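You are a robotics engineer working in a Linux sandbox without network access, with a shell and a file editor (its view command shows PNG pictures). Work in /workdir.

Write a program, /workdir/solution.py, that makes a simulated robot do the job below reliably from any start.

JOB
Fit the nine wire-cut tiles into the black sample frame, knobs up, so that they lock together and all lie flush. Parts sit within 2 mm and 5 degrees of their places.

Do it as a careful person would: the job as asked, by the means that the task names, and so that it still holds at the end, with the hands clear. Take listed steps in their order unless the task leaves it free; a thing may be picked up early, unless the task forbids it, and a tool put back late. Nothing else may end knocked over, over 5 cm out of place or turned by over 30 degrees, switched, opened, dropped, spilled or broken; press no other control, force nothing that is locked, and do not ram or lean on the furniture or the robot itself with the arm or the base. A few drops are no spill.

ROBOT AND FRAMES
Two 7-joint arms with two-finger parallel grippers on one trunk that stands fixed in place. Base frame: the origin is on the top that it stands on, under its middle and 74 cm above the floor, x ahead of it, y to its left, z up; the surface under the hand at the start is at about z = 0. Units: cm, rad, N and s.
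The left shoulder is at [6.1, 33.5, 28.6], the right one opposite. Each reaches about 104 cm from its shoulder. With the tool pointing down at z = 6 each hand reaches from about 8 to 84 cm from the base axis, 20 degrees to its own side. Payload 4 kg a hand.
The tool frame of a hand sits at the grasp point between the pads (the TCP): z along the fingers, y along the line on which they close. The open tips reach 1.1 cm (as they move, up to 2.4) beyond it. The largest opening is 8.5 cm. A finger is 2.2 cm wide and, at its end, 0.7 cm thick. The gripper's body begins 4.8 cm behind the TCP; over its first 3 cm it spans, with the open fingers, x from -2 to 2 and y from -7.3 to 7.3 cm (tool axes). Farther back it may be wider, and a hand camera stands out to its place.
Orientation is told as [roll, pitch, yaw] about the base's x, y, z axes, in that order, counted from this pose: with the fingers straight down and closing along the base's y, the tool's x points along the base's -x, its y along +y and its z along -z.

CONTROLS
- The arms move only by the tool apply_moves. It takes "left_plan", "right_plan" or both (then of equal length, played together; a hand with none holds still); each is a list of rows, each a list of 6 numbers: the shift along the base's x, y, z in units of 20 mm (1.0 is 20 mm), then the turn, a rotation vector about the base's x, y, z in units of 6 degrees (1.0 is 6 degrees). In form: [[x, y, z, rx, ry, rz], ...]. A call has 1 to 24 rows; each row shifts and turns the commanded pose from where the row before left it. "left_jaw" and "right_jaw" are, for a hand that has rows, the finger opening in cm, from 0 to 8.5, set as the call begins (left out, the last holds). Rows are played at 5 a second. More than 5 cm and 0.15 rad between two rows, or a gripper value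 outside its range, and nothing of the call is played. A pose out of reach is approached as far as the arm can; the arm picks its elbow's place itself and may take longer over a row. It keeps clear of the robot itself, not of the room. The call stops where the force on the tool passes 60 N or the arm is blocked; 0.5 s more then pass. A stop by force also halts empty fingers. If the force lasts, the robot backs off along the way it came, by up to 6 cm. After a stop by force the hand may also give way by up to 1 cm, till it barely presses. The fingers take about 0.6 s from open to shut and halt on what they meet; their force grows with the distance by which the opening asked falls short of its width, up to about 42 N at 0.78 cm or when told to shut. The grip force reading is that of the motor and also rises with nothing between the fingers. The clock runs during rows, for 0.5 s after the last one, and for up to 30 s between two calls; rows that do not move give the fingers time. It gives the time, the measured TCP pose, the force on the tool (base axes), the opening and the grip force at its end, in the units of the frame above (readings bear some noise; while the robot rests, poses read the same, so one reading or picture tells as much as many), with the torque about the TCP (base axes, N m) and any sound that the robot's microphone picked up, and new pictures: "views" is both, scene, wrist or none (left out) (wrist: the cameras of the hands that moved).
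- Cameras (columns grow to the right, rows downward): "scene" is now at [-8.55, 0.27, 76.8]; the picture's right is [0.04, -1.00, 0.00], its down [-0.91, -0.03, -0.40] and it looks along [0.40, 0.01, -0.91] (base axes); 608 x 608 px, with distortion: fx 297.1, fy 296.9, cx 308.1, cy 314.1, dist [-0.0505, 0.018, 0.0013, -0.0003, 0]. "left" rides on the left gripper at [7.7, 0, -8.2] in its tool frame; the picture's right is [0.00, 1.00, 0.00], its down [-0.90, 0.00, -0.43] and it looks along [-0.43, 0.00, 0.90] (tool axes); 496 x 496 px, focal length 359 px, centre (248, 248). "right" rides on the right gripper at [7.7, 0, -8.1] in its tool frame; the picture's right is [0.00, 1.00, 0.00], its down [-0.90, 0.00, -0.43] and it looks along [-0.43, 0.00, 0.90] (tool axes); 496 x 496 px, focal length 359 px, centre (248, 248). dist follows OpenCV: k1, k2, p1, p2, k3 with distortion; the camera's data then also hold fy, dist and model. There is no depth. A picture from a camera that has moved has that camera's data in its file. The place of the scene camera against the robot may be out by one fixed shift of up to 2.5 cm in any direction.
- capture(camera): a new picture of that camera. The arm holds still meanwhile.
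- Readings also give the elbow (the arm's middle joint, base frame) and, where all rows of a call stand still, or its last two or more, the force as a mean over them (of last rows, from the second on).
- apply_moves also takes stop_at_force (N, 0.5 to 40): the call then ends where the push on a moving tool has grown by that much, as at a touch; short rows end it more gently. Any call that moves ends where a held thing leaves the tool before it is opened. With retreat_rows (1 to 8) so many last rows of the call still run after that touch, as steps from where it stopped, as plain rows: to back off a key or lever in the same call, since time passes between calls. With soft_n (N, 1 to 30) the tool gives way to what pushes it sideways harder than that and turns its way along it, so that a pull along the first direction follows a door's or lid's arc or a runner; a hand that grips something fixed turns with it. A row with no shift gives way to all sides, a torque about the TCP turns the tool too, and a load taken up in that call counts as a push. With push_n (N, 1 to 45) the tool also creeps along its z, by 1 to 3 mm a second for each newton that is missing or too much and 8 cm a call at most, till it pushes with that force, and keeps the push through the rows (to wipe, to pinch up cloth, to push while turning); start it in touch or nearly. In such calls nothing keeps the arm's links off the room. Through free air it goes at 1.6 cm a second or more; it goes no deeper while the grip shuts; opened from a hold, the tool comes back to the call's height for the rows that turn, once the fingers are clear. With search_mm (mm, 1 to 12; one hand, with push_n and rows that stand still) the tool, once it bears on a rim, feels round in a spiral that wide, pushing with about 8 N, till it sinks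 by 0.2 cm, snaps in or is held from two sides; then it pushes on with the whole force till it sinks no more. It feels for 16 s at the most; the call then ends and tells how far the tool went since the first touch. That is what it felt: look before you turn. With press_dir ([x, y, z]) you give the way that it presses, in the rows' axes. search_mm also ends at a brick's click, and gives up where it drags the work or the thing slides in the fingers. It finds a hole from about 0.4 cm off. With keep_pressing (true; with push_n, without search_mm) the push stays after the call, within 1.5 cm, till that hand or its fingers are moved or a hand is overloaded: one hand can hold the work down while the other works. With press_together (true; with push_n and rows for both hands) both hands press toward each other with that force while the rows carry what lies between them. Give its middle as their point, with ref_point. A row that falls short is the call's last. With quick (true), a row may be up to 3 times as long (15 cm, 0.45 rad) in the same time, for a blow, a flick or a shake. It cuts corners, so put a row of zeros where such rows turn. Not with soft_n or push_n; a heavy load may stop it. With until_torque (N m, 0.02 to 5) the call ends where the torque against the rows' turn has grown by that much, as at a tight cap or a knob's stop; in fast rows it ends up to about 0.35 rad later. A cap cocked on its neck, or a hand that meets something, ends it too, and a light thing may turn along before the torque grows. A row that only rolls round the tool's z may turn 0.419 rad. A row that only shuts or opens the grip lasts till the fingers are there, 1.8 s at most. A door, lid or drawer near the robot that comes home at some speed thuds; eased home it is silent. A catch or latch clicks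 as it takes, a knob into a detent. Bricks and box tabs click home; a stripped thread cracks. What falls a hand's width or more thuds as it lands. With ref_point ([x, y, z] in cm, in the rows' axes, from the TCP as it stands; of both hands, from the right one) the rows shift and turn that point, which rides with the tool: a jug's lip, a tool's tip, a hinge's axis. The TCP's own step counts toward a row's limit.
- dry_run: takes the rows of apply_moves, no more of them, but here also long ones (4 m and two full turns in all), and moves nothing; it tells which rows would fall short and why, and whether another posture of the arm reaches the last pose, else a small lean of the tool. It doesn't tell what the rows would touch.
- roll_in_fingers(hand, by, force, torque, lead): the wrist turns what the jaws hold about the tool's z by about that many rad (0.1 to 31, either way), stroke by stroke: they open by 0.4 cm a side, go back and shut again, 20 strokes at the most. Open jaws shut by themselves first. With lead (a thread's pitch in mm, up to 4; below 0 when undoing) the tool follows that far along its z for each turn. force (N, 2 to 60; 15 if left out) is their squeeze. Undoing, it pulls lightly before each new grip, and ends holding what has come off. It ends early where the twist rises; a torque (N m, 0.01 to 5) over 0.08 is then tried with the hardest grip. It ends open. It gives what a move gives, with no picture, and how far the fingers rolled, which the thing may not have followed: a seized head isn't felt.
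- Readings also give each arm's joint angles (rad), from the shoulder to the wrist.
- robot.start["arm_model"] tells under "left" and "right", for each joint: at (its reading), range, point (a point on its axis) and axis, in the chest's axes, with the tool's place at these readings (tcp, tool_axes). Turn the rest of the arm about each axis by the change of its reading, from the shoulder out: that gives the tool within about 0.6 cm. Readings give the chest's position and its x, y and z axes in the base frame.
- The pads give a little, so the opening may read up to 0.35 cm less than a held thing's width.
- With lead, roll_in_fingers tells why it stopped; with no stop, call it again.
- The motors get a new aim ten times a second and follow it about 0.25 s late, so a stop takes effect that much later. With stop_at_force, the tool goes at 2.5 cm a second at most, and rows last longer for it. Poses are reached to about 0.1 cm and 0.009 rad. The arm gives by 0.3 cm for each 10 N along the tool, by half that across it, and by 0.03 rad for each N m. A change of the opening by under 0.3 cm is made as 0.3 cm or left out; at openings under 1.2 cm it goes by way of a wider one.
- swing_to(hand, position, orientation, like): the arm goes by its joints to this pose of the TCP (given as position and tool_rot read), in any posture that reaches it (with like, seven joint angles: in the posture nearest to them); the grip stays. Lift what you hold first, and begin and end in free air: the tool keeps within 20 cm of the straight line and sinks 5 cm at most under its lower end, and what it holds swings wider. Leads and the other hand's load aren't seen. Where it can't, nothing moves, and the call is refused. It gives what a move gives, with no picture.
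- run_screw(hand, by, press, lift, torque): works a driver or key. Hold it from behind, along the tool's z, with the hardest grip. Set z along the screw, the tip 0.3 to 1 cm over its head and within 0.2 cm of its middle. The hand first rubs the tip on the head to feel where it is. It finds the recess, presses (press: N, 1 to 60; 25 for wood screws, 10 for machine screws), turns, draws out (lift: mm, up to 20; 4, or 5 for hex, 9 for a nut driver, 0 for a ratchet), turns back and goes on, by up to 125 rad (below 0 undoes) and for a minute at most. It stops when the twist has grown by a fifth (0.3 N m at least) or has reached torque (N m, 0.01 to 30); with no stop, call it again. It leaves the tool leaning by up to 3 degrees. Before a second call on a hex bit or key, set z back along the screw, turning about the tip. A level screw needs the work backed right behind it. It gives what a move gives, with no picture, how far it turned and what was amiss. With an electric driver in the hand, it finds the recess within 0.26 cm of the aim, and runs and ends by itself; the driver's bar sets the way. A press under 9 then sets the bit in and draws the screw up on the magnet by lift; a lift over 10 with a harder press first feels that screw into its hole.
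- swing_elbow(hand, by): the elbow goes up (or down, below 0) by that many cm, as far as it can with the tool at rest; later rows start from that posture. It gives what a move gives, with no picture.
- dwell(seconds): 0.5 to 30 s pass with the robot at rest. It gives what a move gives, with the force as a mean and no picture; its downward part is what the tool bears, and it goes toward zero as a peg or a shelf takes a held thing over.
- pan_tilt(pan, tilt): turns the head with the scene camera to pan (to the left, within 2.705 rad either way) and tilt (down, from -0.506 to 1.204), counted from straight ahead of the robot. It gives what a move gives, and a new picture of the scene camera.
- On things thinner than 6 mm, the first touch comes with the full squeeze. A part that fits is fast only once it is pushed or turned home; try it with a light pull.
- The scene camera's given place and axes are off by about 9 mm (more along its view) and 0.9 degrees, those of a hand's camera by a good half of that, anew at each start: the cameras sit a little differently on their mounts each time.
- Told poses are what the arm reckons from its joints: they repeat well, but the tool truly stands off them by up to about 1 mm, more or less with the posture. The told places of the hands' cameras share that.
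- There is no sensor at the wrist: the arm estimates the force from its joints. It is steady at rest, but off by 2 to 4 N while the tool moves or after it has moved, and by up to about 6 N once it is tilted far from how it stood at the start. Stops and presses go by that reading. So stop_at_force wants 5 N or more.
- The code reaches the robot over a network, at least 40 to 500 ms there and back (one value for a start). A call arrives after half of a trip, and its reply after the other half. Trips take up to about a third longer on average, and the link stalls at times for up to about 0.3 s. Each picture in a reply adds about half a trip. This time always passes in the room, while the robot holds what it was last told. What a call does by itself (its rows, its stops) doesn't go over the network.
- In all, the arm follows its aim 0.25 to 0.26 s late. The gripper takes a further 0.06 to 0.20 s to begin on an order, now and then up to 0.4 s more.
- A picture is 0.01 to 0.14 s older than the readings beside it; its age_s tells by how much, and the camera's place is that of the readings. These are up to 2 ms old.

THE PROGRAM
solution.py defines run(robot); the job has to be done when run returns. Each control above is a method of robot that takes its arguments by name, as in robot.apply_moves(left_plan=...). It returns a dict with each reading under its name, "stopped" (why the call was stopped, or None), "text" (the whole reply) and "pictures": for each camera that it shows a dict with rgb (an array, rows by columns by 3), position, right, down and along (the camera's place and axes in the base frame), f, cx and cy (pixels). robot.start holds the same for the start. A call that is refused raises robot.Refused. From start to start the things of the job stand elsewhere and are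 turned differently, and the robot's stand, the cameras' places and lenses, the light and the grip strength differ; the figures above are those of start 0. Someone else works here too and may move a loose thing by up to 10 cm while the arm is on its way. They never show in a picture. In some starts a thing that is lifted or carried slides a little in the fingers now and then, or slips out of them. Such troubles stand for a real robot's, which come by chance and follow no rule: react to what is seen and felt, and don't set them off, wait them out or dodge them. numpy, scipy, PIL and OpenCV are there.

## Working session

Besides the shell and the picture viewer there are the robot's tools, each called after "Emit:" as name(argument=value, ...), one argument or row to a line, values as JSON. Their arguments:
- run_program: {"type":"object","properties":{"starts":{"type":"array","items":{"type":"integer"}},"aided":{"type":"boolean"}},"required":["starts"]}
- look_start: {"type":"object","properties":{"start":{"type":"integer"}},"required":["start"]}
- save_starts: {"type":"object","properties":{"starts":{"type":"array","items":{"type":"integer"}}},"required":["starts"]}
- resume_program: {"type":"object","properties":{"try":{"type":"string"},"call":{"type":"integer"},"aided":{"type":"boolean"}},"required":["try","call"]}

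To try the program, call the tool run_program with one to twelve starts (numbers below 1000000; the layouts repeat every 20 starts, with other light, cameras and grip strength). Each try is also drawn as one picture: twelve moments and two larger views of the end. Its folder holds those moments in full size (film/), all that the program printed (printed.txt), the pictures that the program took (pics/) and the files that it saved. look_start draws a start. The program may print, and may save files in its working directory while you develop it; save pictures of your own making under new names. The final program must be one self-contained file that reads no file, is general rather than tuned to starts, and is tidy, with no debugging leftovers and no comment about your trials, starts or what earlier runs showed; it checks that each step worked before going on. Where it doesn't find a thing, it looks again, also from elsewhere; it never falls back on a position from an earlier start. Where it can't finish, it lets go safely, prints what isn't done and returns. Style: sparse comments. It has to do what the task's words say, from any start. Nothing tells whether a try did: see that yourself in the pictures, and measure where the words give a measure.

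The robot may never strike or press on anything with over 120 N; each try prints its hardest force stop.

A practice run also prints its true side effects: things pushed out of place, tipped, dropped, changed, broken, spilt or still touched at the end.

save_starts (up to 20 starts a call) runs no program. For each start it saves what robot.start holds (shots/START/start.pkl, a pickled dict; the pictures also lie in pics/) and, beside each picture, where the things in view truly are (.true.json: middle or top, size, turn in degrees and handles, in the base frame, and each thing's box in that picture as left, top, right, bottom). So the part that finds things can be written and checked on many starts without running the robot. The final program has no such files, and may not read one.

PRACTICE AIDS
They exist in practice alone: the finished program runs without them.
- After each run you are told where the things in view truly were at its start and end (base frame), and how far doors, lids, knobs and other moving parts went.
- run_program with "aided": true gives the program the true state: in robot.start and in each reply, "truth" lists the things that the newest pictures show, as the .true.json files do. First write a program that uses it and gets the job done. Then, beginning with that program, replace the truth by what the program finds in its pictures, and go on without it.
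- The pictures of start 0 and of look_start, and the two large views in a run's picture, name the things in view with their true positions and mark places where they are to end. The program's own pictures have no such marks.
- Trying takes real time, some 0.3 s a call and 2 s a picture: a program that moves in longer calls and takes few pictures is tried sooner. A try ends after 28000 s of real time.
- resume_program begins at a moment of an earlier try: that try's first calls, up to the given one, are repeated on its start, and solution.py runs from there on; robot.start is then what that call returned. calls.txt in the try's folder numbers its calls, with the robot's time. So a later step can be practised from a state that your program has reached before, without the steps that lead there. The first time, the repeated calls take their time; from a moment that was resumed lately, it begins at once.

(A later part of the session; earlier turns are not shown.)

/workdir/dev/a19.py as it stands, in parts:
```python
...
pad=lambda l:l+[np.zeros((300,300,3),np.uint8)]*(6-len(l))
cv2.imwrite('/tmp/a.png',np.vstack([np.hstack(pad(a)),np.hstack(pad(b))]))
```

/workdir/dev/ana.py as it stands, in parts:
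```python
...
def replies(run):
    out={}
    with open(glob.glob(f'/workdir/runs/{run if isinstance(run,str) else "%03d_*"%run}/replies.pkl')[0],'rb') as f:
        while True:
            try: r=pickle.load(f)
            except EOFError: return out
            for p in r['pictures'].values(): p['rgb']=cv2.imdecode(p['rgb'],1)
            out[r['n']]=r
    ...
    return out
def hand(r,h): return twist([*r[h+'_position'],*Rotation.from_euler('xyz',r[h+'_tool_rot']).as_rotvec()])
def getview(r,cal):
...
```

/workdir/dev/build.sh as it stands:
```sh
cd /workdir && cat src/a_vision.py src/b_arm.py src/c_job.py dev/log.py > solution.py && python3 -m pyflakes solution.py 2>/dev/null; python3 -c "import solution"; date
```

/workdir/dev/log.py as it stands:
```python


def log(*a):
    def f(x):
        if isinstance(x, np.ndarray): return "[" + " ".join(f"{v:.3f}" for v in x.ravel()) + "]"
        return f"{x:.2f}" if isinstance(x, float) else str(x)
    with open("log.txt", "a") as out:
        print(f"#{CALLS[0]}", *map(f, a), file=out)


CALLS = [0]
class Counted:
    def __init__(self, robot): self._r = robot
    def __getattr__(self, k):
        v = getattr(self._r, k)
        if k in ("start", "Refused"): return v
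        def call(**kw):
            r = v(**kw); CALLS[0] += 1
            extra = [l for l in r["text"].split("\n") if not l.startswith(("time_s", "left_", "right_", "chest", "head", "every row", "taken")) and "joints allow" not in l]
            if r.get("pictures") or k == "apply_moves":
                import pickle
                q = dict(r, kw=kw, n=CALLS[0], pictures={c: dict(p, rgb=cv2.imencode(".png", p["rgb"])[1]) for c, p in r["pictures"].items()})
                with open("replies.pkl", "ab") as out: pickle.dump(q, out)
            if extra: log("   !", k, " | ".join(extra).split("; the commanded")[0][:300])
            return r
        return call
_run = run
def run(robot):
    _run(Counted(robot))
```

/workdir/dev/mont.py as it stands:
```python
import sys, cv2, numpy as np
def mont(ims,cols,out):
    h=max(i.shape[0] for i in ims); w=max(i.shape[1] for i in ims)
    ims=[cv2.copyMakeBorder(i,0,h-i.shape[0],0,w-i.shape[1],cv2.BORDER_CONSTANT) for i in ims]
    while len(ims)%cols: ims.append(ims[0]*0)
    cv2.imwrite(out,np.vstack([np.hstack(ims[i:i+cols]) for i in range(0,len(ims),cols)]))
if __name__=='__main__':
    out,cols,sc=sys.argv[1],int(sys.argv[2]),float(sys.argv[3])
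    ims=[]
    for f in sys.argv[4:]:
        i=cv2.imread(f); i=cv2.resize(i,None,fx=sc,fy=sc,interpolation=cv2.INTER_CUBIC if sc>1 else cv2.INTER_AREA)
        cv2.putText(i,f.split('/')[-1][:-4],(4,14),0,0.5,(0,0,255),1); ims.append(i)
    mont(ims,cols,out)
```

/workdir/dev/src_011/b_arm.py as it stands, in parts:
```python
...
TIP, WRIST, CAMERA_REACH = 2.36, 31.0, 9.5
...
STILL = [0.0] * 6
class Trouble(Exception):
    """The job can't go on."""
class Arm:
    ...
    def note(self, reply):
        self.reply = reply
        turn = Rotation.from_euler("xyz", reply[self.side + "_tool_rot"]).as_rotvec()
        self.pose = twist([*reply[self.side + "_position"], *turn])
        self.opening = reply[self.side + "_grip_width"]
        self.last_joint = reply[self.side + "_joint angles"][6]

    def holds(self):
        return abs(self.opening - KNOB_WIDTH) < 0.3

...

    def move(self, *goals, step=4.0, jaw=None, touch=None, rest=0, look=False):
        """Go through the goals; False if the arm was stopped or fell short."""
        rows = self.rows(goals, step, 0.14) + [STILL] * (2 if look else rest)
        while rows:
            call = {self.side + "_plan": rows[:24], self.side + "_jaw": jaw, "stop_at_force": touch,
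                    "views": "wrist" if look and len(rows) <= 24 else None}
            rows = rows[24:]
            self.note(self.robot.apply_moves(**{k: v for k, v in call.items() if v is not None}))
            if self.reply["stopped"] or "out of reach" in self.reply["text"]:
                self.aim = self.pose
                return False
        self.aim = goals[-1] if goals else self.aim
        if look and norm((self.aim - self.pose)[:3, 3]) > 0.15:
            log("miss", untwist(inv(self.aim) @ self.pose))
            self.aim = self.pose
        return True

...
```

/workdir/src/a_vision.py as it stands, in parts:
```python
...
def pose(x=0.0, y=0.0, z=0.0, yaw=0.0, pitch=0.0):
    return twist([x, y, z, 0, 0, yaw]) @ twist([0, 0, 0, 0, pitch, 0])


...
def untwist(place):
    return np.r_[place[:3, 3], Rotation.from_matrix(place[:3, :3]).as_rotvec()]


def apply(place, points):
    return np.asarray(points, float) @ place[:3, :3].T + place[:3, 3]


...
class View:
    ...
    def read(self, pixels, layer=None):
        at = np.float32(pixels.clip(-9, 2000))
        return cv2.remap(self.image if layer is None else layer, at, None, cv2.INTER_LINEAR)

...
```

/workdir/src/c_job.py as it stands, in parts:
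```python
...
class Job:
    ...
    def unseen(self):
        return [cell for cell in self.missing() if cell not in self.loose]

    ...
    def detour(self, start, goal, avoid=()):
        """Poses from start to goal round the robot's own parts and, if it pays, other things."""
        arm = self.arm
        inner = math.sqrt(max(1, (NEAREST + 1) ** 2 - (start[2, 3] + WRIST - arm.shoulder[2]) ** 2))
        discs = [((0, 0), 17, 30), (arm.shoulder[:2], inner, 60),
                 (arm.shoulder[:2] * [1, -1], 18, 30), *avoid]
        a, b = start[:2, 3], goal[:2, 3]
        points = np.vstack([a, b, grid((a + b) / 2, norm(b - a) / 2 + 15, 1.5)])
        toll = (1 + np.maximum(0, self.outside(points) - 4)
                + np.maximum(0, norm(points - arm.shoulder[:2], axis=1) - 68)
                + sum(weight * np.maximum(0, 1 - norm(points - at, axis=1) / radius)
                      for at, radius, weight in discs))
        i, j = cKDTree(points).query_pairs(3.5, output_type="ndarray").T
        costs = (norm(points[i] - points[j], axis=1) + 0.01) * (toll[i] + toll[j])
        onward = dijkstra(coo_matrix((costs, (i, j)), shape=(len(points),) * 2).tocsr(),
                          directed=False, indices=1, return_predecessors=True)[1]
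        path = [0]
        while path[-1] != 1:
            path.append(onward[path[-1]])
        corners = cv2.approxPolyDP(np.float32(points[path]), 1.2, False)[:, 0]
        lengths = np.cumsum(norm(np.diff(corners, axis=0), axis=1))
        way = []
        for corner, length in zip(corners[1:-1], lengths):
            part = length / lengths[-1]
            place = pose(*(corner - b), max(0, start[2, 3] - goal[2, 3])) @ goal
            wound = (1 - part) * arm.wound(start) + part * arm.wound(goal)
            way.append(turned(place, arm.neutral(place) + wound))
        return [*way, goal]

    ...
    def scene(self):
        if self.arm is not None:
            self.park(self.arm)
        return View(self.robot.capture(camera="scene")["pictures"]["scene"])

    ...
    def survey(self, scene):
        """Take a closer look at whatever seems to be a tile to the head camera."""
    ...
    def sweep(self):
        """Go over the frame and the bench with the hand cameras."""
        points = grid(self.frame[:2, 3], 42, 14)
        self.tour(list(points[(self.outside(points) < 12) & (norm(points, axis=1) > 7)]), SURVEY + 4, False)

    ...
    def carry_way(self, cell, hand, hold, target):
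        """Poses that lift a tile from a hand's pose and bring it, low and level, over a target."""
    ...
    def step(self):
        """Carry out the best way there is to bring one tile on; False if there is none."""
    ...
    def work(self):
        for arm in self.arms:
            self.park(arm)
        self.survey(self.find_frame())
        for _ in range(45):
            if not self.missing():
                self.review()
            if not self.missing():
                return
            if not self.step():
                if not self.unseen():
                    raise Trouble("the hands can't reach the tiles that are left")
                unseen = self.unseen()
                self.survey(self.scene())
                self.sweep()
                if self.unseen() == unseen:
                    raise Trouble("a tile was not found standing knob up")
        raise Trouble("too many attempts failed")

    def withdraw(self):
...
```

```bash
cd /workdir; grep -c "hardest press" runs/01*/log.txt | grep -v ":0"; for r in $(grep -l "hardest press" runs/01*/log.txt); do echo $r; grep -m2 "hardest press" $r | cut -c1-200; done; n=$(grep -m1 "hardest press" runs/015_start27/log.txt | cut -d' ' -f1 | tr -d '#'); echo $n; awk -v n=$n '{k=substr($1,2)+0; if (k>=n-14 && k<=n+3) print}' runs/015_start27/log.txt | cut -c1-220
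```

```text
runs/015_start27/log.txt:59
runs/015_start27/log.txt
#309    ! apply_moves the left forearm leant on something, up to 45 N | hardest press of base, trunk or arm so far: 42 N
#310    ! apply_moves hardest press of base, trunk or arm so far: 42 N
309
#295    ! dry_run left hand would fall short: row 4, 5, 6, 7, 8, 9 (row 4: the arm would meet the other arm; short by 3.5 cm and 0.733 rad; another posture of the arm reaches the last pose)
#295 ruled out (-1, 1) left 0 0 True
#296    ! dry_run left hand would fall short: row 2, 3, 4, 5, 6 (row 2: the arm would meet the robot's body; short by 0.7 cm and 0.035 rad; another posture of the arm reaches the last pose)
#297    ! dry_run left hand would fall short: row 2, 3, 4, 5, 6, 7, 8, 9, 10, 11, 12, 13, 14 (row 2: the arm would meet the robot's body; short by 0.7 cm and 0.035 rad; another posture of the arm reaches the last pose)
#298    ! dry_run left hand would fall short: row 2, 3, 4, 5, 6, 7, 8, 9, 10, 11, 12, 13 (row 2: the arm would meet the robot's body; short by 0.7 cm and 0.035 rad; another posture of the arm reaches the last pose)
#298 ruled out (-1, 1) left 2 0.17 True
#302    ! dry_run right hand would fall short: row 2, 3, 4, 5, 6, 7 (row 2: the arm would meet the other arm; short by 7.0 cm and 0.052 rad; another posture of the arm reaches the last pose)
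#303    ! dry_run right hand would fall short: row 2, 3, 4, 5, 6, 7 (row 2: the arm would meet the other arm; short by 7.0 cm and 0.052 rad; another posture of the arm reaches the last pose)
#304    ! dry_run right hand would fall short: row 2, 3, 4, 5, 6, 7 (row 2: the arm would meet the other arm; short by 7.0 cm and 0.052 rad; another posture of the arm reaches the last pose)
#304 ruled out (1, 1) right 2 0 True
#308 plan (1, 1) left 0 -0.55 True -0.11 2.34 gate [4.410 13.000] 2.77 
#309    ! apply_moves the left forearm leant on something, up to 45 N | hardest press of base, trunk or arm so far: 42 N
#309 peek (1, 1) (1, 1) [-0.111 0.031 -0.016 -0.001 -0.002 -0.004] 0.98 0.13
#310    ! apply_moves hardest press of base, trunk or arm so far: 42 N
#311    ! apply_moves hardest press of base, trunk or arm so far: 42 N
#312    ! apply_moves hardest press of base, trunk or arm so far: 42 N
#312 gripped 1.39 [0.054 0.072 0.056 0.005 -0.004 0.002] 0.73
```

```bash
cd /workdir; awk '{k=substr($1,2)+0; if (k>=268 && k<=296) print}' runs/015_start27/log.txt | cut -c1-200; cd dev; python3 - <<'EOF'
from ana import *
R=replies('015_start27')
for k in sorted(R):
    if 283<=k<=330:
        r=R[k]; h=[s for s in('left','right') if s+'_plan' in r['kw']]
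        if h:
            h=h[0]; print(k,h,len(r['kw'][h+'_plan']),np.round(r[h+'_position'],1),np.round(r[h+'_tool_rot'],2),'elbow',np.round(r[h+'_elbow'],1),np.round(r[h+'_joint angles'],2))
ims=[R[k]['pictures'][c]['rgb'][...,::-1] for k in (309,312) for c in R[k]['pictures']]
cv2.imwrite('/tmp/a.png',np.hstack(ims))
EOF
cat ../runs/015_start27/calls.txt | sed -n 305,312p | cut -c1-200
```

```text
#268 plan (-1, -1) left 3 0 True 1.25 1.14 gate [-4.410 -4.410] 0.00 NOGATE
#269 peek (-1, -1) (-1, -1) [0.067 0.096 0.170 0.014 -0.010 0.001] 0.99 0.13
#272 gripped 1.39 [0.034 -0.094 -0.011 -0.002 -0.006 0.006] 0.88
#274 held [-0.012 -0.043 0.009 0.000 0.002 -0.001] 0.93
#274 frame [-0.051 0.157 0.001 0.001 0.005 0.013] 0.95
#275 settled [-0.020 -0.049 1.438 -0.004 -0.006 -0.005]
#276 down [-0.048 -0.043 -0.012 -0.001 -0.006 -0.005] [-0.5, 1.1, 2.9]
#277 pressed [-0.038 -0.053 -0.032 0.000 -0.005 -0.005] [-1.0, 2.8, 11.1]
#279 frame [-0.036 0.130 0.006 0.002 0.002 0.012] 0.92
#279 check (-1, -1) [-0.051 0.008 0.002 -0.001 0.000 -0.002] 0.97 1.00
#280 plan (-1, 1) left 3 0 True 2.08 0.93 gate [-4.410 13.000] 0.00 
#281 peek (-1, 1) (-1, 1) [0.074 0.249 -0.031 0.001 0.000 0.004] 0.57 0.01
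#283 spot (-1, 1) [18.010 -36.574] -50.81 1.00 0.15
#284    ! dry_run left hand would fall short: row 2 (row 2: joint 4 at its end (1 is at the shoulder); short by 0.9 cm and 0.052 rad; another posture of the arm reaches the last pose)
#285    ! dry_run left hand would fall short: row 2 (row 2: joint 4 at its end (1 is at the shoulder); short by 0.9 cm and 0.052 rad; another posture of the arm reaches the last pose)
#286    ! dry_run left hand would fall short: row 2 (row 2: joint 4 at its end (1 is at the shoulder); short by 0.9 cm and 0.052 rad; another posture of the arm reaches the last pose)
#286 ruled out (-1, 1) left 2 0 True
#287    ! dry_run left hand would fall short: row 3 (row 3: joint 4 at its end (1 is at the shoulder); short by 0.8 cm and 0.14 rad; another posture of the arm reaches the last pose)
#288    ! dry_run left hand would fall short: row 3 (row 3: joint 4 at its end (1 is at the shoulder); short by 0.8 cm and 0.14 rad; another posture of the arm reaches the last pose)
#289    ! dry_run left hand would fall short: row 3 (row 3: joint 4 at its end (1 is at the shoulder); short by 0.8 cm and 0.14 rad; another posture of the arm reaches the last pose)
#289 ruled out (-1, 1) left 3 0 True
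#290    ! dry_run left hand would fall short: row 3, 4, 5, 6 (row 3: the arm would meet the other arm; short by 6.5 cm and 0.0 rad; another posture of the arm reaches the last pose)
#291    ! dry_run left hand would fall short: row 3, 4, 5, 6 (row 3: the arm would meet the other arm; short by 6.5 cm and 0.0 rad; another posture of the arm reaches the last pose)
#292    ! dry_run left hand would fall short: row 3, 4, 5, 6 (row 3: the arm would meet the other arm; short by 6.5 cm and 0.0 rad; another posture of the arm reaches the last pose)
#292 ruled out (-1, 1) left 1 0 True
#293    ! dry_run left hand would fall short: row 4, 5, 6, 7, 8, 9 (row 4: the arm would meet the other arm; short by 3.5 cm and 0.733 rad; another posture of the arm reaches the last pose)
#294    ! dry_run left hand would fall short: row 4, 5, 6, 7, 8, 9 (row 4: the arm would meet the other arm; short by 3.5 cm and 0.733 rad; another posture of the arm reaches the last pose)
#295    ! dry_run left hand would fall short: row 4, 5, 6, 7, 8, 9 (row 4: the arm would meet the other arm; short by 3.5 cm and 0.733 rad; another posture of the arm reaches the last pose)
#295 ruled out (-1, 1) left 0 0 True
#296    ! dry_run left hand would fall short: row 2, 3, 4, 5, 6 (row 2: the arm would meet the robot's body; short by 0.7 cm and 0.035 rad; another posture of the arm reaches the last pose)
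283 left 23 [ 27.7 -30.6  20. ] [-0.    0.    1.57] elbow [ 9.  -7.1 40.9] [ 1.53  1.26  1.73  0.6  -1.52  1.91  0.68]
299 left 11 [24.4 -2.1 30. ] [-0.    0.    1.72] elbow [-5.   9.1 61.5] [ 2.05  0.66  1.67  1.66 -0.66  1.56  1.07]
300 left 14 [30.  49.4 38. ] [ 0.    0.   -2.88] elbow [ 7.5 27.5 70.3] [ 1.6   0.12  2.39  1.7  -0.08  1.53  0.53]
301 right 13 [24.4 -2.2 30. ] [-0.    0.   -1.03] elbow [ 12.2 -29.7  70.1] [ 0.58  0.18 -0.53  1.72  0.09  1.28  0.98]
305 right 1 [24.3 -2.1 30. ] [-0.    0.   -1.03] elbow [ 12.3 -29.6  70.1] [ 0.58  0.18 -0.53  1.71  0.09  1.28  0.98]
306 right 13 [ 29.9 -49.5  38.1] [-0.    0.   -2.66] elbow [  3.2 -33.   70.6] [-0.19 -0.07  0.38  1.69  0.02  1.52  1.06]
307 left 14 [24.3 -2.2 29.9] [-0.   -0.01  1.73] elbow [-5.   8.9 61.3] [ 2.05  0.67  1.67  1.65 -0.66  1.57  1.07]
309 left 13 [12.6 20.8  8.7] [-0.01 -0.55  1.83] elbow [-4.3  5.4 58.6] [ 1.96  0.76  1.09  2.36 -0.49  1.    0.88]
310 left 6 [11.8 23.4  4. ] [-0.01 -0.55  1.83] elbow [-1.   2.3 56.5] [ 1.82  0.83  0.88  2.46 -0.62  0.77  0.96]
311 left 3 [11.8 23.4  3.9] [-0.01 -0.55  1.83] elbow [-1.   2.2 56.4] [ 1.82  0.84  0.88  2.46 -0.63  0.76  0.96]
312 left 2 [11.8 23.4  3.9] [-0.01 -0.55  1.83] elbow [-1.   2.2 56.4] [ 1.82  0.84  0.88  2.46 -0.63  0.76  0.96]
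313 left 24 [37.6  7.8  8.3] [-0.01 -0.55 -1.9 ] elbow [25.   2.9 51.1] [ 1.03  0.99  1.24  2.09 -1.35  1.56 -0.34]
314 left 6 [37.4 -5.4  8.3] [-0.01 -0.54 -1.57] elbow [13.8 -1.9 50.8] [ 1.38  1.    1.25  2.07 -1.64  1.37 -0.9 ]
315 left 17 [30.7 -5.4  6.8] [-0.01 -0.54 -1.57] elbow [ 8.9 -2.4 51.2] [ 1.52  0.99  1.24  2.25 -1.72  1.32 -0.83]
316 left 2 [29.7 -5.4  6.8] [-0.01 -0.54 -1.58] elbow [ 8.  -2.2 51.5] [ 1.54  0.98  1.24  2.27 -1.73  1.31 -0.83]
317 left 1 [29.7 -5.4  8.8] [-0.01 -0.54 -1.58] elbow [ 7.1 -1.2 53.1] [ 1.57  0.94  1.29  2.26 -1.67  1.31 -0.87]
318 left 3 [29.7 -5.4  8.8] [-0.01 -0.54 -1.58] elbow [ 7.1 -1.2 53. ] [ 1.57  0.94  1.29  2.26 -1.67  1.31 -0.87]
319 left 1 [29.7 -5.4  7.8] [-0.01 -0.54 -1.58] elbow [ 7.6 -1.8 52.3] [ 1.55  0.96  1.26  2.27 -1.7   1.31 -0.85]
320 left 1 [29.7 -5.3  9.8] [-0.01 -0.54 -1.58] elbow [ 6.8 -0.4 54.1] [ 1.58  0.9   1.3   2.26 -1.64  1.3  -0.89]
321 left 4 [29.7 -5.3  9.8] [-0.01 -0.54 -1.58] elbow [ 6.8 -0.5 54.1] [ 1.58  0.9   1.3   2.26 -1.64  1.3  -0.89]
322 left 6 [29.8 -2.  15.3] [-0.01 -0.54 -1.58] elbow [ 5.9  3.9 59. ] [ 1.61  0.75  1.45  2.27 -1.44  1.3  -0.94]
324 left 17 [27.2 -8.2 20. ] [ 0.   -0.   -2.62] elbow [-1.9  2.4 56.4] [ 1.86  0.83  1.43  1.65 -0.84  1.41 -0.85]
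326 left 24 [31.4 -3.9 13. ] [ 0.   -0.    1.05] elbow [ 9.9  9.  62.9] [ 1.44  0.61  0.71  1.78 -0.48  0.93  1.57]
328 left 23 [27.1 -8.2 13. ] [ 0.    0.   -2.62] elbow [-1.8  0.1 53.6] [ 1.83  0.92  1.33  1.75 -0.94  1.27 -0.78]
330 left 20 [29.5 -6.6 11. ] [-0.07 -0.02  1.51] elbow [ 5.6  5.6 60.5] [ 1.61  0.7   0.83  1.78 -0.56  0.9   1.08]
305 645.4 s apply_moves
306 649.5 s apply_moves
307 653.0 s apply_moves
308 653.3 s dry_run
309 656.6 s apply_moves
310 659.7 s apply_moves
311 661.3 s apply_moves
312 662.4 s apply_moves
```

View /workdir/runs/015_start27/film.png

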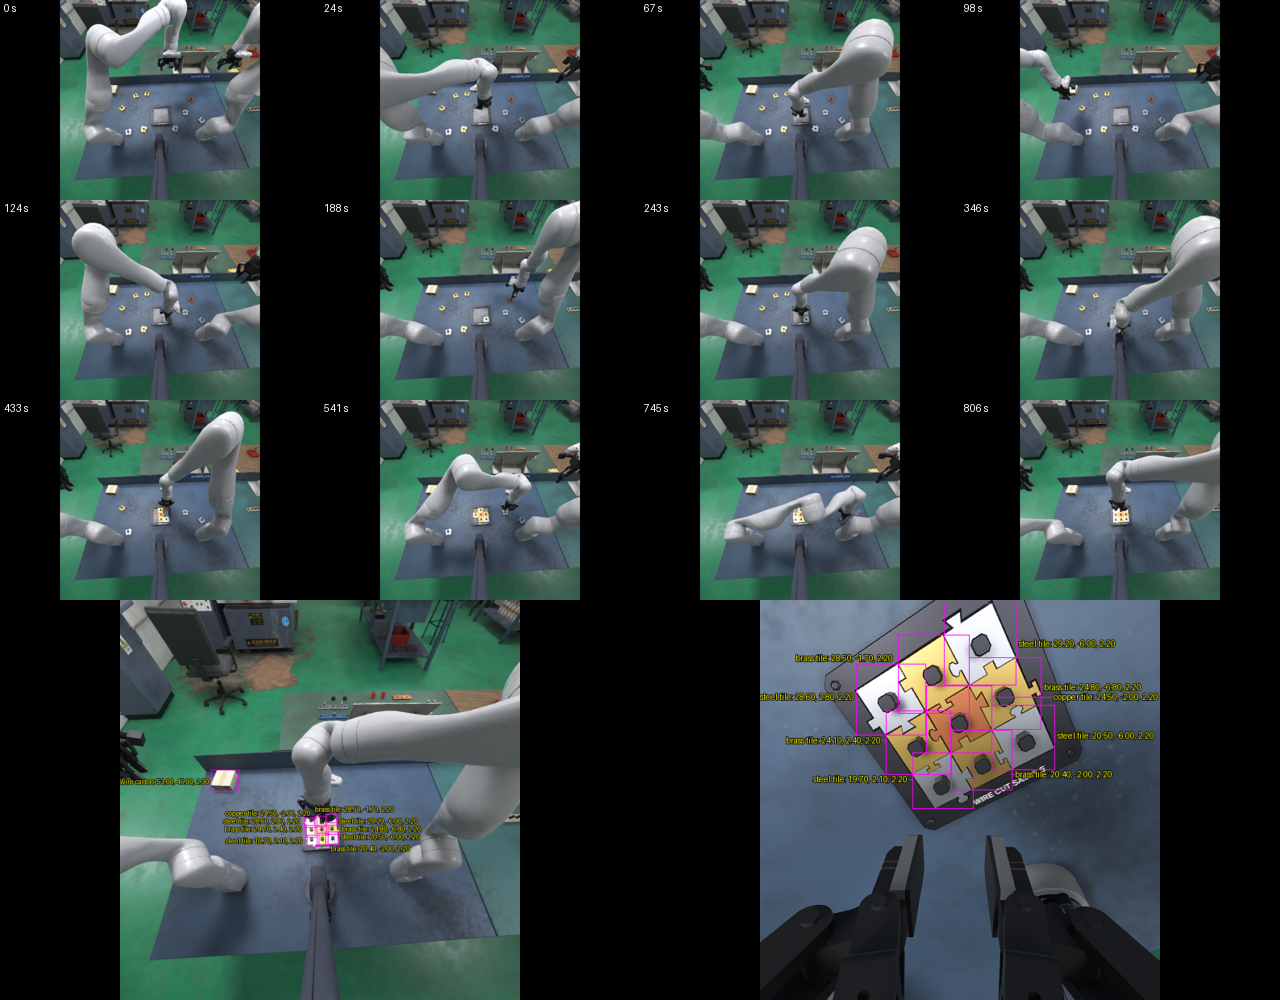

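```bash
cd /workdir; cat > dev/a20.py <<'EOF'
from ana import *
def swivel(r,h):
    sg=1 if h=='left' else -1
    S=np.array([6.1,33.5*sg,28.6]); W=apply(hand(r,h),[0,0,WRIST]); E=np.array(r[h+'_elbow'])
    u=(W-S)/norm(W-S); up=np.array([0,0,1.])-u[2]*u; up/=norm(up); side=np.cross(up,u)*sg
    return math.atan2((E-S)@side,(E-S)@up)
def raw(run):
    out={}
    with open(f'/workdir/runs/{run}/replies.pkl','rb') as f:
        while True:
            try: r=pickle.load(f)
            except EOFError: return out
            out[r['n']]=r
if __name__=='__main__':
  for run in sorted(r.split('/')[-1] for p in sys.argv[1:] for r in glob.glob(f'/workdir/runs/{p}*')):
    R=raw(run); s=run.ljust(12)
    for h in('left','right'):
        a=np.array([swivel(r,h) for r in R.values()]); E=np.array([r[h+'_elbow'] for r in R.values()])
        s+=f' | {h[0]} first {a[0]:5.2f} min {a.min():5.2f} max {a.max():5.2f} last {a[-1]:5.2f} mast {norm(E[:,:2]-[-9,0],axis=1).min():3.0f}'
    print(s)
EOF
cd dev; python3 a20.py 011 013 014 015; python3 - <<'EOF'
from a20 import *
R=raw('015_start27')
print(' '.join(f"{k}:{swivel(r,'left'):.2f}" for k,r in R.items() if 'left_plan' in r['kw'] and len(r['kw']['left_plan'])>8))
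EOF
```

```text
2:0.14 6:0.05 10:-0.08 12:-0.25 16:-0.01 18:0.24 20:0.04 44:0.20 46:0.00 48:0.30 53:0.24 64:0.02 66:0.38 68:0.16 80:0.15 246:0.02 248:0.08 252:0.11 253:0.24 254:0.25 263:0.25 265:0.10 267:0.46 269:0.15 281:0.16 283:-1.64 299:-0.95 300:-0.22 307:-0.95 309:-0.67 313:-0.93 315:-0.92 324:-0.97 326:-0.40 328:-0.96 330:-0.51 349:-0.40 353:-0.29 358:0.58Traceback (most recent call last):
  File "/workdir/dev/a20.py", line 18, in <module>
    a=np.array([swivel(r,h) for r in R.values()]); E=np.array([r[h+'_elbow'] for r in R.values()])
                ~~~~~~^^^^^
  File "/workdir/dev/a20.py", line 4, in swivel
    S=np.array([6.1,33.5*sg,28.6]); W=apply(hand(r,h),[0,0,WRIST]); E=np.array(r[h+'_elbow'])
                                            ~~~~^^^^^
  File "/workdir/dev/ana.py", line 19, in hand
    def hand(r,h): return twist([*r[h+'_position'],*Rotation.from_euler('xyz',r[h+'_tool_rot']).as_rotvec()])
                                  ~^^^^^^^^^^^^^^^
KeyError: 'left_position'
```

```bash
cd /workdir/dev; sed -i "s/            out\[r\['n'\]\]=r$/            if 'left_position' in r: out[r['n']]=r/" a20.py; python3 a20.py 011 013 014 015;  python3 - <<'EOF'
from a20 import *
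R=raw('015_start27')
for k in (279,281,283):
    r=R[k]; print(k,np.round(r['left_position'],1),np.round(r['left_tool_rot'],2),r['left_elbow'],r['left_joint angles'],len(r['kw']['left_plan']),r['time_s'])
print(np.round(R[283]['kw']['left_plan'],2))
import pickle
S=pickle.load(open(glob.glob('/workdir/shots/*/start.pkl')[0],'rb'))
for j in S['arm_model']['left']['joints'] if 'joints' in S['arm_model']['left'] else S['arm_model']['left'].items(): print(j)
EOF
```

```text
011_start14  | l first  0.04 min -0.34 max  0.65 last  0.65 mast  18 | r first -0.30 min -0.78 max  0.47 last  0.06 mast  14
011_start17  | l first  0.20 min -0.15 max  0.48 last  0.01 mast  21 | r first  0.83 min -1.06 max  0.83 last -0.11 mast   6
011_start19  | l first  0.23 min -0.02 max  0.63 last  0.11 mast  21 | r first  1.01 min -0.67 max  1.02 last  0.66 mast   8
011_start2   | l first  0.45 min -1.48 max  0.45 last -0.75 mast   7 | r first  0.62 min -1.47 max  0.62 last -0.10 mast   7
011_start7   | l first -0.10 min -0.31 max  0.53 last  0.11 mast  18 | r first -0.11 min -0.12 max  0.53 last  0.04 mast  16
011_start8   | l first  0.34 min -1.16 max  0.58 last -0.38 mast   7 | r first  0.80 min -1.37 max  0.80 last -0.19 mast  13
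013_start11  | l first  0.34 min -1.34 max  0.86 last  0.59 mast   7 | r first  0.59 min -1.41 max  0.59 last -0.98 mast   7
013_start12  | l first  0.27 min -0.74 max  0.76 last  0.03 mast  15 | r first  0.57 min -1.43 max  0.64 last -0.90 mast   7
013_start13  | l first  0.27 min -0.08 max  0.55 last  0.03 mast  23 | r first -0.52 min -0.76 max  0.54 last -0.07 mast  17
013_start15  | l first  0.40 min -1.34 max  0.76 last -1.33 mast   7 | r first  0.49 min -0.03 max  0.77 last -0.00 mast  24
014_start0   | l first  0.27 min -0.05 max  0.83 last  0.00 mast  31 | r first  0.74 min -1.55 max  0.74 last -1.48 mast  11
014_start10  | l first  0.09 min -0.38 max  0.42 last -0.23 mast  22 | r first -0.16 min -0.62 max  0.46 last  0.33 mast  31
014_start16  | l first  0.29 min -0.16 max  0.63 last -0.09 mast  25 | r first  0.91 min -1.12 max  0.91 last  0.69 mast  10
014_start18  | l first  0.08 min -0.16 max  1.03 last  0.00 mast  24 | r first -0.52 min -0.52 max  0.73 last -0.00 mast  22
014_start4   | l first  0.21 min -0.16 max  0.77 last  0.31 mast  21 | r first -0.41 min -0.41 max  0.52 last  0.11 mast  19
014_start5   | l first  0.08 min -0.37 max  0.27 last  0.05 mast  22 | r first -0.53 min -0.88 max  0.75 last -0.08 mast  10
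015_start21  | l first  0.22 min -0.04 max  0.79 last  0.58 mast  28 | r first  0.30 min -0.04 max  0.68 last -0.01 mast  29
015_start22  | l first  0.73 min -1.47 max  0.73 last -0.25 mast   8 | r first  0.54 min -0.03 max  1.02 last -0.03 mast  32
015_start23  | l first  0.22 min -0.15 max  0.97 last -0.03 mast  25 | r first -0.46 min -0.46 max  0.39 last -0.29 mast  24
015_start26  | l first  0.39 min -1.03 max  0.55 last -0.13 mast   7 | r first  0.31 min -0.01 max  1.20 last  1.20 mast  26
015_start27  | l first -0.10 min -1.64 max  0.58 last  0.58 mast   7 | r first -0.34 min -0.34 max  0.42 last -0.09 mast  18
015_start29  | l first  0.22 min -0.09 max  0.68 last -0.00 mast  26 | r first -0.52 min -0.78 max  0.50 last  0.09 mast   7
279 [20.3  2.3 10.6] [-0.02 -0.    3.14] [17.5, 20.11, 66.93] [0.878, 0.429, -0.337, 2.124, 0.239, 0.641, -1.377] 6 614.0
281 [ 17.7 -36.5   9.2] [-0.    0.   -2.47] [13.9, -5.58, 43.3] [1.382, 1.215, -0.103, 0.459, 0.096, 1.477, -2.1] 16 618.5
283 [ 27.7 -30.6  20. ] [-0.    0.    1.57] [9.0, -7.12, 40.89] [1.529, 1.258, 1.73, 0.602, -1.518, 1.909, 0.677] 23 628.2
[[ 0.    0.    1.79  0.    0.    0.  ]
 [ 0.    0.    1.79  0.    0.    0.  ]
 [ 0.    0.    1.79  0.    0.    0.  ]
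 [ 0.29  0.18  0.    0.   -0.   -1.26]
 [ 0.29  0.18  0.    0.   -0.   -1.26]
 [ 0.29  0.18  0.    0.   -0.   -1.26]
 [ 0.29  0.18  0.    0.   -0.   -1.26]
 [ 0.29  0.18  0.   -0.   -0.   -1.26]
 [ 0.29  0.18  0.   -0.   -0.   -1.26]
 [ 0.29  0.18  0.   -0.   -0.   -1.26]
 [ 0.29  0.18  0.   -0.   -0.   -1.26]
 [ 0.29  0.18  0.   -0.   -0.   -1.26]
 [ 0.29  0.18  0.   -0.   -0.   -1.26]
 [ 0.29  0.18  0.   -0.   -0.   -1.26]
 [ 0.29  0.18  0.   -0.   -0.   -1.26]
 [ 0.29  0.18  0.   -0.   -0.   -1.26]
 [ 0.29  0.18  0.   -0.   -0.   -1.26]
 [ 0.29  0.18  0.   -0.   -0.   -1.26]
 [ 0.29  0.18  0.   -0.    0.   -1.26]
 [ 0.29  0.18  0.   -0.    0.   -1.26]
 [ 0.    0.    0.    0.    0.    0.  ]
 [ 0.    0.    0.    0.    0.    0.  ]
 [ 0.    0.    0.    0.    0.    0.  ]]
('at', [0.4222, 0.66986, -0.31172, 0.89815, 0.19199, 1.5968, 2.47697])
('range', [[-3.05433, 3.05433], [-2.19911, 2.19911], [-3.05433, 3.05433], [0.03491, 2.53073], [-3.05433, 3.05433], [-2.04204, 2.04204], [-3.05433, 3.05433]])
('point', [[6.0, 33.0, -12.83], [6.22, 33.49, 0.0], [18.4, 28.72, 16.49], [29.92, 22.88, 33.11], [45.94, 9.53, 33.77], [54.26, 2.99, 34.05], [54.26, 2.98, 17.3]])
('axis', [[0.0, 0.0, -1.0], [0.4098, 0.9122, 0.0], [0.5664, -0.2544, 0.7839], [0.6094, 0.7697, -0.1905], [0.7869, -0.6165, 0.0261], [0.6167, 0.7872, 0.0002], [0.0002, 0.0001, -1.0]])
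('slides', [False, False, False, False, False, False, False])
('tcp', [54.26, 2.98, 3.1])
('tool_axes', [[-1.0, -0.0001, -0.0002], [-0.0001, 1.0, 0.0001], [0.0002, 0.0001, -1.0]])
```

```bash
cd /workdir/dev; python3 - <<'EOF'
from a20 import *
rows=[]
for run in sorted(r.split('/')[-1] for p in ('013','014','015') for r in glob.glob(f'/workdir/runs/{p}*')):
    R=raw(run); ks=sorted(R)
    for a,b in zip(ks,ks[1:]):
        for h,sg in(('left',1),('right',-1)):
            if h+'_plan' in R[b]['kw']:
                P=np.array(R[b]['kw'][h+'_plan']); s0,s1=swivel(R[a],h),swivel(R[b],h)
                S=np.array([6.1,33.5*sg,28.6]); st=norm(apply(hand(R[b],h),[0,0,WRIST])-S)
                rows.append((s0,s1,sg*P[:,5].sum()*math.radians(6),len(P),st,R[b]['time_s']-R[a]['time_s'],norm(P[:,:3].sum(0))*2,(math.pi-R[b][h+'_joint angles'][6])%math.tau-math.pi,R[b][h+'_joint angles'][6]*sg,R[a][h+'_joint angles'][6]*sg,int(run[:3]),int(run.split('start')[1]),b))
rows=np.array(rows); d=rows[:,1]-rows[:,0]
np.set_printoptions(precision=2,suppress=True,linewidth=150)
print('s0 s1 yaw rows stretch dt dist q7 q7before')
print(rows[np.argsort(d)[:30]][:,[0,1,2,3,4,5,6,8,9,10,11,12]])
m=(rows[:,0]<-0.6)&(abs(rows[:,2])<0.05)
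print(rows[m][:25][:,[0,1,2,3,4,5,6,8]])
EOF
```

```text
s0 s1 yaw rows stretch dt dist q7 q7before
[[  0.16  -1.64  -2.24  23.    71.05   9.7   15.83   0.68  -2.1   15.    27.   283.  ]
 [  0.86  -0.81   3.04  24.    53.08   6.    36.86  -1.05   0.91  13.    11.    47.  ]
 [  0.75  -0.33  -1.34  11.    50.68   3.7   43.49   1.34   2.24  14.     5.    49.  ]
 [  0.64  -0.43  -1.64  15.    57.62   4.    57.97  -2.09  -1.25  13.    12.    46.  ]
 [  0.62  -0.44  -1.32  11.    50.32   2.8   42.51   1.24   0.36  13.    15.   347.  ]
 [  0.57  -0.47  -1.5   14.    56.29   3.9   53.26  -2.14  -1.31  14.    16.    38.  ]
 [  0.59  -0.44  -1.32  11.    50.17   3.6   42.56   1.29   0.43  13.    11.   292.  ]
 [  0.27  -0.74   0.    14.    60.05   5.    36.11   2.01   1.28  13.    12.    43.  ]
 [ -0.42  -1.33   3.01  24.    54.77   6.1   27.8   -0.99   1.31  13.    11.   152.  ]
 [  0.74  -0.13   1.73  13.    49.64   3.4   29.09  -2.15  -2.46  14.     0.     4.  ]
 [  0.5   -0.34  -1.56  14.    54.78   4.3   52.78  -2.29  -1.61  14.    16.     6.  ]
 [  0.73  -0.07   1.73  13.    49.66   3.3   35.47   2.08   2.4   15.    22.     2.  ]
 [  0.77  -0.03   1.56  15.    49.62   3.6   58.28  -1.81  -1.29  13.    15.    20.  ]
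 [  0.23  -0.56  -0.52  12.    52.31   3.7   28.88   2.36   1.42  13.    15.    43.  ]
 [  0.74  -0.03   1.56  14.    49.7    4.3   54.63  -1.81  -1.26  15.    22.    20.  ]
 [ -0.13  -0.9   -1.56  15.    59.82   3.8   58.16  -2.33  -1.88  13.    11.   275.  ]
 [  0.76  -0.01   1.78  16.    49.5    4.7   63.22  -1.79  -1.28  15.    26.    20.  ]
 [  0.72  -0.03   1.56  14.    49.42   3.4   54.54  -0.52   0.02  15.    22.   328.  ]
 [ -0.22  -0.95  -1.68  14.    51.62   3.5   52.47   1.07   0.53  15.    27.   307.  ]
 [  0.49  -0.24  -1.43  13.    53.6    3.5   48.4    1.56   2.16  15.    29.    44.  ]
 [ -0.13  -0.84  -1.42  13.    53.28   4.1   48.39  -2.66  -2.14  14.     0.    21.  ]
 [ -0.06  -0.76  -1.56  15.    59.69   3.8   58.16  -1.    -0.58  13.    11.   309.  ]
 [  0.53  -0.16  -1.52  13.    50.9    3.4   48.19   1.52   2.1   13.    13.   162.  ]
 [ -0.34  -1.03   1.7   15.    32.67   4.2    7.64   1.14   2.16  15.    26.    25.  ]
 [  0.67  -0.01   1.61  16.    49.67   4.1   63.15  -1.85  -1.46  15.    21.    50.  ]
 [  0.66  -0.01   1.61  16.    49.59   4.7   63.15  -1.84  -1.47  15.    21.   340.  ]
 [  0.66  -0.01   1.61  16.    49.66   3.9   63.13  -1.78  -1.4   15.    21.    20.  ]
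 [  0.49  -0.16   0.52  18.    28.17   4.7   45.67   1.05   0.61  14.    18.    41.  ]
 [  0.59  -0.05   1.73  13.    49.51   3.3   29.87  -2.07  -2.68  13.    11.     4.  ]
 [  0.49  -0.14   0.01   7.    31.25   3.     7.21   0.85  -0.17  15.    26.   422.  ]]
[[-1.41 -1.41 -0.01  6.   52.04  2.2  12.1   0.81]
 [-1.05 -1.06 -0.    6.   59.28  2.9   5.44 -2.04]
 [-1.06 -1.06  0.    3.   59.25  1.6   0.   -2.04]
 [-1.06 -1.06  0.    2.   59.25  1.1   0.   -2.04]
 [-0.7  -0.69  0.01  6.   30.59  2.9   5.4   0.06]
 [-0.69 -0.69  0.    3.   30.81  1.6   0.    0.05]
 [-0.69 -0.69  0.    2.   30.82  1.1   0.    0.05]
 [-0.93 -0.94  0.    7.   59.    2.9   5.49  0.25]
 [-0.94 -0.94  0.    3.   58.85  1.7   0.    0.24]
 [-0.94 -0.94  0.    2.   58.85  1.    0.    0.24]
 [-0.94 -0.94 -0.04  7.   47.23  2.2   3.9   0.41]
 [-0.94 -0.9   0.   13.   39.83  5.    8.72  0.47]
 [-0.9  -0.9   0.    3.   39.9   1.4   0.64  0.48]
 [-0.9  -0.9   0.    2.   39.91  1.    0.06  0.48]
 [-0.9  -0.9   0.    2.   40.09  1.1   0.06  0.47]
 [-0.9  -0.9  -0.    2.   39.99  1.    0.07  0.48]
 [-0.9  -0.9   0.    2.   39.99  1.    0.03  0.48]
 [-0.9  -0.9  -0.    8.   39.72  2.3   1.53  0.49]
 [-0.9  -0.9   0.    5.   39.72  1.6   0.    0.5 ]
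 [-0.9  -0.9   0.    4.   39.74  2.1   0.    0.49]
 [-0.9  -0.91  0.    6.   41.24  1.9   6.5   0.4 ]
 [-1.19 -1.19 -0.01  6.   56.58  3.    5.42 -0.37]
 [-1.19 -1.19  0.    3.   56.59  1.6   0.   -0.37]
 [-1.19 -1.19  0.    2.   56.59  1.    0.   -0.37]
 [-1.03 -0.97 -0.   17.   39.01  6.8  13.09  0.37]]
```

```bash
cd /workdir; python3 - <<'EOF'
p='src/b_arm.py'; s=open(p).read()
def rep(a,b):
    global s
    assert s.count(a)==1,(s.count(a),a)
    s=s.replace(a,b)
def between(a,b,new):
    global s
    i=s.index(a); j=s.index(b,i)
    s=s[:i]+new+s[j:]
between('''    def move(self, *goals''','''        self.aim = goals[-1]''','''    def lift_elbow(self):
        """Swing the elbow back up if it has sagged toward the head's mast."""
        elbow = np.array(self.reply[self.side + "_elbow"])
        (ex, ey, _), (x, y, _) = elbow - self.shoulder, apply(self.pose, [0, 0, WRIST]) - self.shoulder
        if self.sign * (ex * y - ey * x) > 5 * math.hypot(x, y) and norm(elbow[:2]) < 32:
            before = self.pose, self.reply["time_s"]
            self.note(self.robot.swing_elbow(hand=self.side, by=30))
            log("elbow", elbow, np.array(self.reply[self.side + "_elbow"]), untwist(inv(before[0]) @ self.pose), self.reply["time_s"] - before[1])

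    def move(self, *goals, step=4.0, jaw=None, touch=None, rest=0, look=False):
        """Go through the goals; False if the arm was stopped, fell short or lost what it held."""
        rows = self.rows(goals, step, 0.14) + [STILL] * (2 if look else rest)
        holding = jaw is None and self.holds()
        while rows:
            count = 24 if touch else 6 if len(rows) > 8 else 8
            if not touch and len(rows) > 4 and self.pose[2, 3] > 7.5:
                self.lift_elbow()
            call = {self.side + "_plan": rows[:count], self.side + "_jaw": jaw, "stop_at_force": touch,
                    "views": "wrist" if look and len(rows) <= count else None}
            rows = rows[count:]
            self.note(self.robot.apply_moves(**{k: v for k, v in call.items() if v is not None}))
            if self.reply["stopped"] or "out of reach" in self.reply["text"] or holding > self.holds():
                self.aim = self.pose
                return False
''')
open(p,'w').write(s)
p='src/c_job.py'; s=open(p).read()
between('''                if not self.unseen():
                    raise''','''        raise Trouble("too many''','''                self.survey(self.scene())
                self.sweep()
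                self.ruled_out.clear()
                if not self.step():
                    raise Trouble("the tiles that are left were not found knob up and within reach")
''')
rep('''        arm = self.arm
        return arm.move(*self.carry_way(cell, arm.aim, inv(self.held), target), step=2.5) and arm.holds()
''','''        arm = self.arm
        return arm.move(*self.carry_way(cell, arm.aim, inv(self.held), target), step=2.5)
''')
open(p,'w').write(s)
EOF
sed -i 's/if r.get("pictures") or k == "apply_moves":/if r.get("pictures") or k in ("apply_moves", "swing_elbow"):/' dev/log.py; sh dev/build.sh
```

```text
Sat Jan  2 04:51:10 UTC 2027
```

Emit:
run_program(
  starts=[27,31,22,28],
)

```text
start 27: the program ran to its end; ended at 539 s after 295 calls; force stops 0; side effects: none; picture: runs/016_start27/film.png
truly, at the start (base frame, cm): steel tile middle [26.2, -24.1, 1.4], turned -4.0 degrees; brass tile middle [32.9, 32.6, 1.4], turned -37.0 degrees; steel tile middle [17.5, -36.6, 1.4], turned -51.0 degrees; brass tile middle [47.6, 10.8, 1.4], turned -12.0 degrees; copper tile middle [39.0, -31.6, 1.4], turned -116.0 degrees; brass tile middle [12.9, 12.8, 1.4], turned -107.0 degrees; steel tile middle [12.5, -13.0, 1.4], turned -105.0 degrees; brass tile middle [45.9, 21.7, 1.4], turned 23.0 degrees; steel tile middle [11.3, 24.3, 1.4], turned 105.0 degrees; leaflet middle [80.1, -40.0, 13.3], turned 90.0 degrees
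truly, at the end (base frame, cm): steel tile middle [19.7, 2.0, 2.2], turned -90.0 degrees; brass tile middle [24.1, 2.4, 2.2], turned -90.0 degrees; steel tile middle [28.5, 2.7, 2.2], turned -90.0 degrees; brass tile middle [20.4, -2.0, 2.2], turned -90.0 degrees; copper tile middle [24.5, -2.0, 2.2], turned -90.0 degrees; brass tile middle [28.5, -1.6, 2.2], turned -90.0 degrees; steel tile middle [20.5, -6.0, 2.2], turned -90.0 degrees; brass tile middle [24.9, -6.8, 2.2], turned -90.0 degrees; steel tile middle [29.3, -6.0, 2.2], turned -90.0 degrees
All nine tiles lie flush in the frame.

start 31: the program ran to its end; ended at 634 s after 379 calls; force stops 0; side effects: none; picture: runs/016_start31/film.png
truly, at the start (base frame, cm): steel tile middle [24.4, -9.9, 1.4], turned -134.0 degrees; brass tile middle [12.1, 22.0, 1.4], turned 8.0 degrees; steel tile middle [33.9, -11.0, 1.4], turned -158.0 degrees; brass tile middle [35.5, 29.8, 1.4], turned 60.0 degrees; copper tile middle [24.6, -22.3, 1.4], turned 84.0 degrees; brass tile middle [57.2, 39.9, 1.4], turned 79.0 degrees; steel tile middle [43.7, -9.2, 1.4], turned -19.0 degrees; brass tile middle [51.4, 13.5, 1.4], turned 82.0 degrees; steel tile middle [25.6, 27.5, 1.4], turned -77.0 degrees
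truly, at the end (base frame, cm): steel tile middle [29.7, 12.0, 2.2], turned -90.0 degrees; brass tile middle [34.1, 12.4, 2.2], turned -90.0 degrees; steel tile middle [38.5, 12.8, 2.2], turned -90.0 degrees; brass tile middle [30.4, 8.0, 2.2], turned -90.0 degrees; copper tile middle [34.5, 8.1, 2.2], turned -89.0 degrees; brass tile middle [38.5, 8.4, 2.2], turned -90.0 degrees; steel tile middle [30.5, 3.9, 2.2], turned -90.0 degrees; brass tile middle [34.8, 3.2, 2.2], turned -90.0 degrees; steel tile middle [39.2, 4.0, 2.2], turned -90.0 degrees
All nine tiles lie flush in the frame.

start 22: the program ran to its end; ended at 415 s after 255 calls; force stops 0; side effects: none; picture: runs/016_start22/film.png
truly, at the start (base frame, cm): steel tile middle [43.3, -7.4, 1.4], turned -161.0 degrees; brass tile middle [10.6, -10.8, 1.4], turned 119.0 degrees; steel tile middle [58.4, -15.0, 1.4], turned 155.0 degrees; brass tile middle [32.5, 25.0, 1.4], turned 77.0 degrees; copper tile middle [62.5, 6.2, 1.4], turned -135.0 degrees; brass tile middle [17.0, 2.4, 1.4], turned -53.0 degrees; steel tile middle [43.2, 20.0, 1.4], turned -10.0 degrees; brass tile middle [19.5, 13.3, 1.4], turned 32.0 degrees; steel tile middle [30.0, -11.3, 1.4], turned 64.0 degrees
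truly, at the end (base frame, cm): steel tile middle [27.9, -0.3, 2.2], turned 0.0 degrees; brass tile middle [27.6, 4.1, 2.2], turned 0.0 degrees; steel tile middle [27.2, 8.5, 2.2], turned 0.0 degrees; brass tile middle [32.0, 0.5, 2.2], turned 1.0 degrees; copper tile middle [31.9, 4.5, 2.2], turned 0.0 degrees; brass tile middle [31.6, 8.5, 2.2], turned 0.0 degrees; steel tile middle [36.0, 0.5, 2.2], turned 0.0 degrees; brass tile middle [36.8, 4.8, 2.2], turned 0.0 degrees; steel tile middle [36.0, 9.3, 2.2], turned 0.0 degrees
All nine tiles lie flush in the frame.

start 28: the program ran to its end; ended at 733 s after 412 calls; force stops 0; side effects: none; picture: runs/016_start28/film.png
truly, at the start (base frame, cm): steel tile middle [6.8, 15.3, 1.4], turned 25.0 degrees; brass tile middle [58.3, 16.9, 1.4], turned 106.0 degrees; steel tile middle [19.0, -16.9, 1.4], turned -179.0 degrees; brass tile middle [55.5, -29.2, 1.4], turned 164.0 degrees; copper tile middle [24.3, -6.5, 1.4], turned 78.0 degrees; brass tile middle [50.6, 7.9, 1.4], turned 54.0 degrees; steel tile middle [39.3, 10.8, 1.4], turned 83.0 degrees; brass tile middle [52.8, -13.8, 1.4], turned 96.0 degrees; steel tile middle [35.8, -22.5, 1.4], turned 117.0 degrees
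truly, at the end (base frame, cm): steel tile middle [42.0, 0.3, 2.2], turned 180.0 degrees; brass tile middle [42.4, -4.1, 2.2], turned 180.0 degrees; steel tile middle [42.7, -8.6, 2.2], turned -180.0 degrees; brass tile middle [38.0, -0.5, 2.2], turned 180.0 degrees; copper tile middle [38.0, -4.5, 2.2], turned -180.0 degrees; brass tile middle [38.3, -8.5, 2.2], turned -180.0 degrees; steel tile middle [33.9, -0.5, 2.2], turned 180.0 degrees; brass tile middle [33.2, -4.8, 2.2], turned -180.0 degrees; steel tile middle [34.0, -9.2, 2.2], turned -180.0 degrees; leaflet middle [0.0, -60.1, 13.3], turned 0.0 degrees
All nine tiles lie flush in the frame.
```

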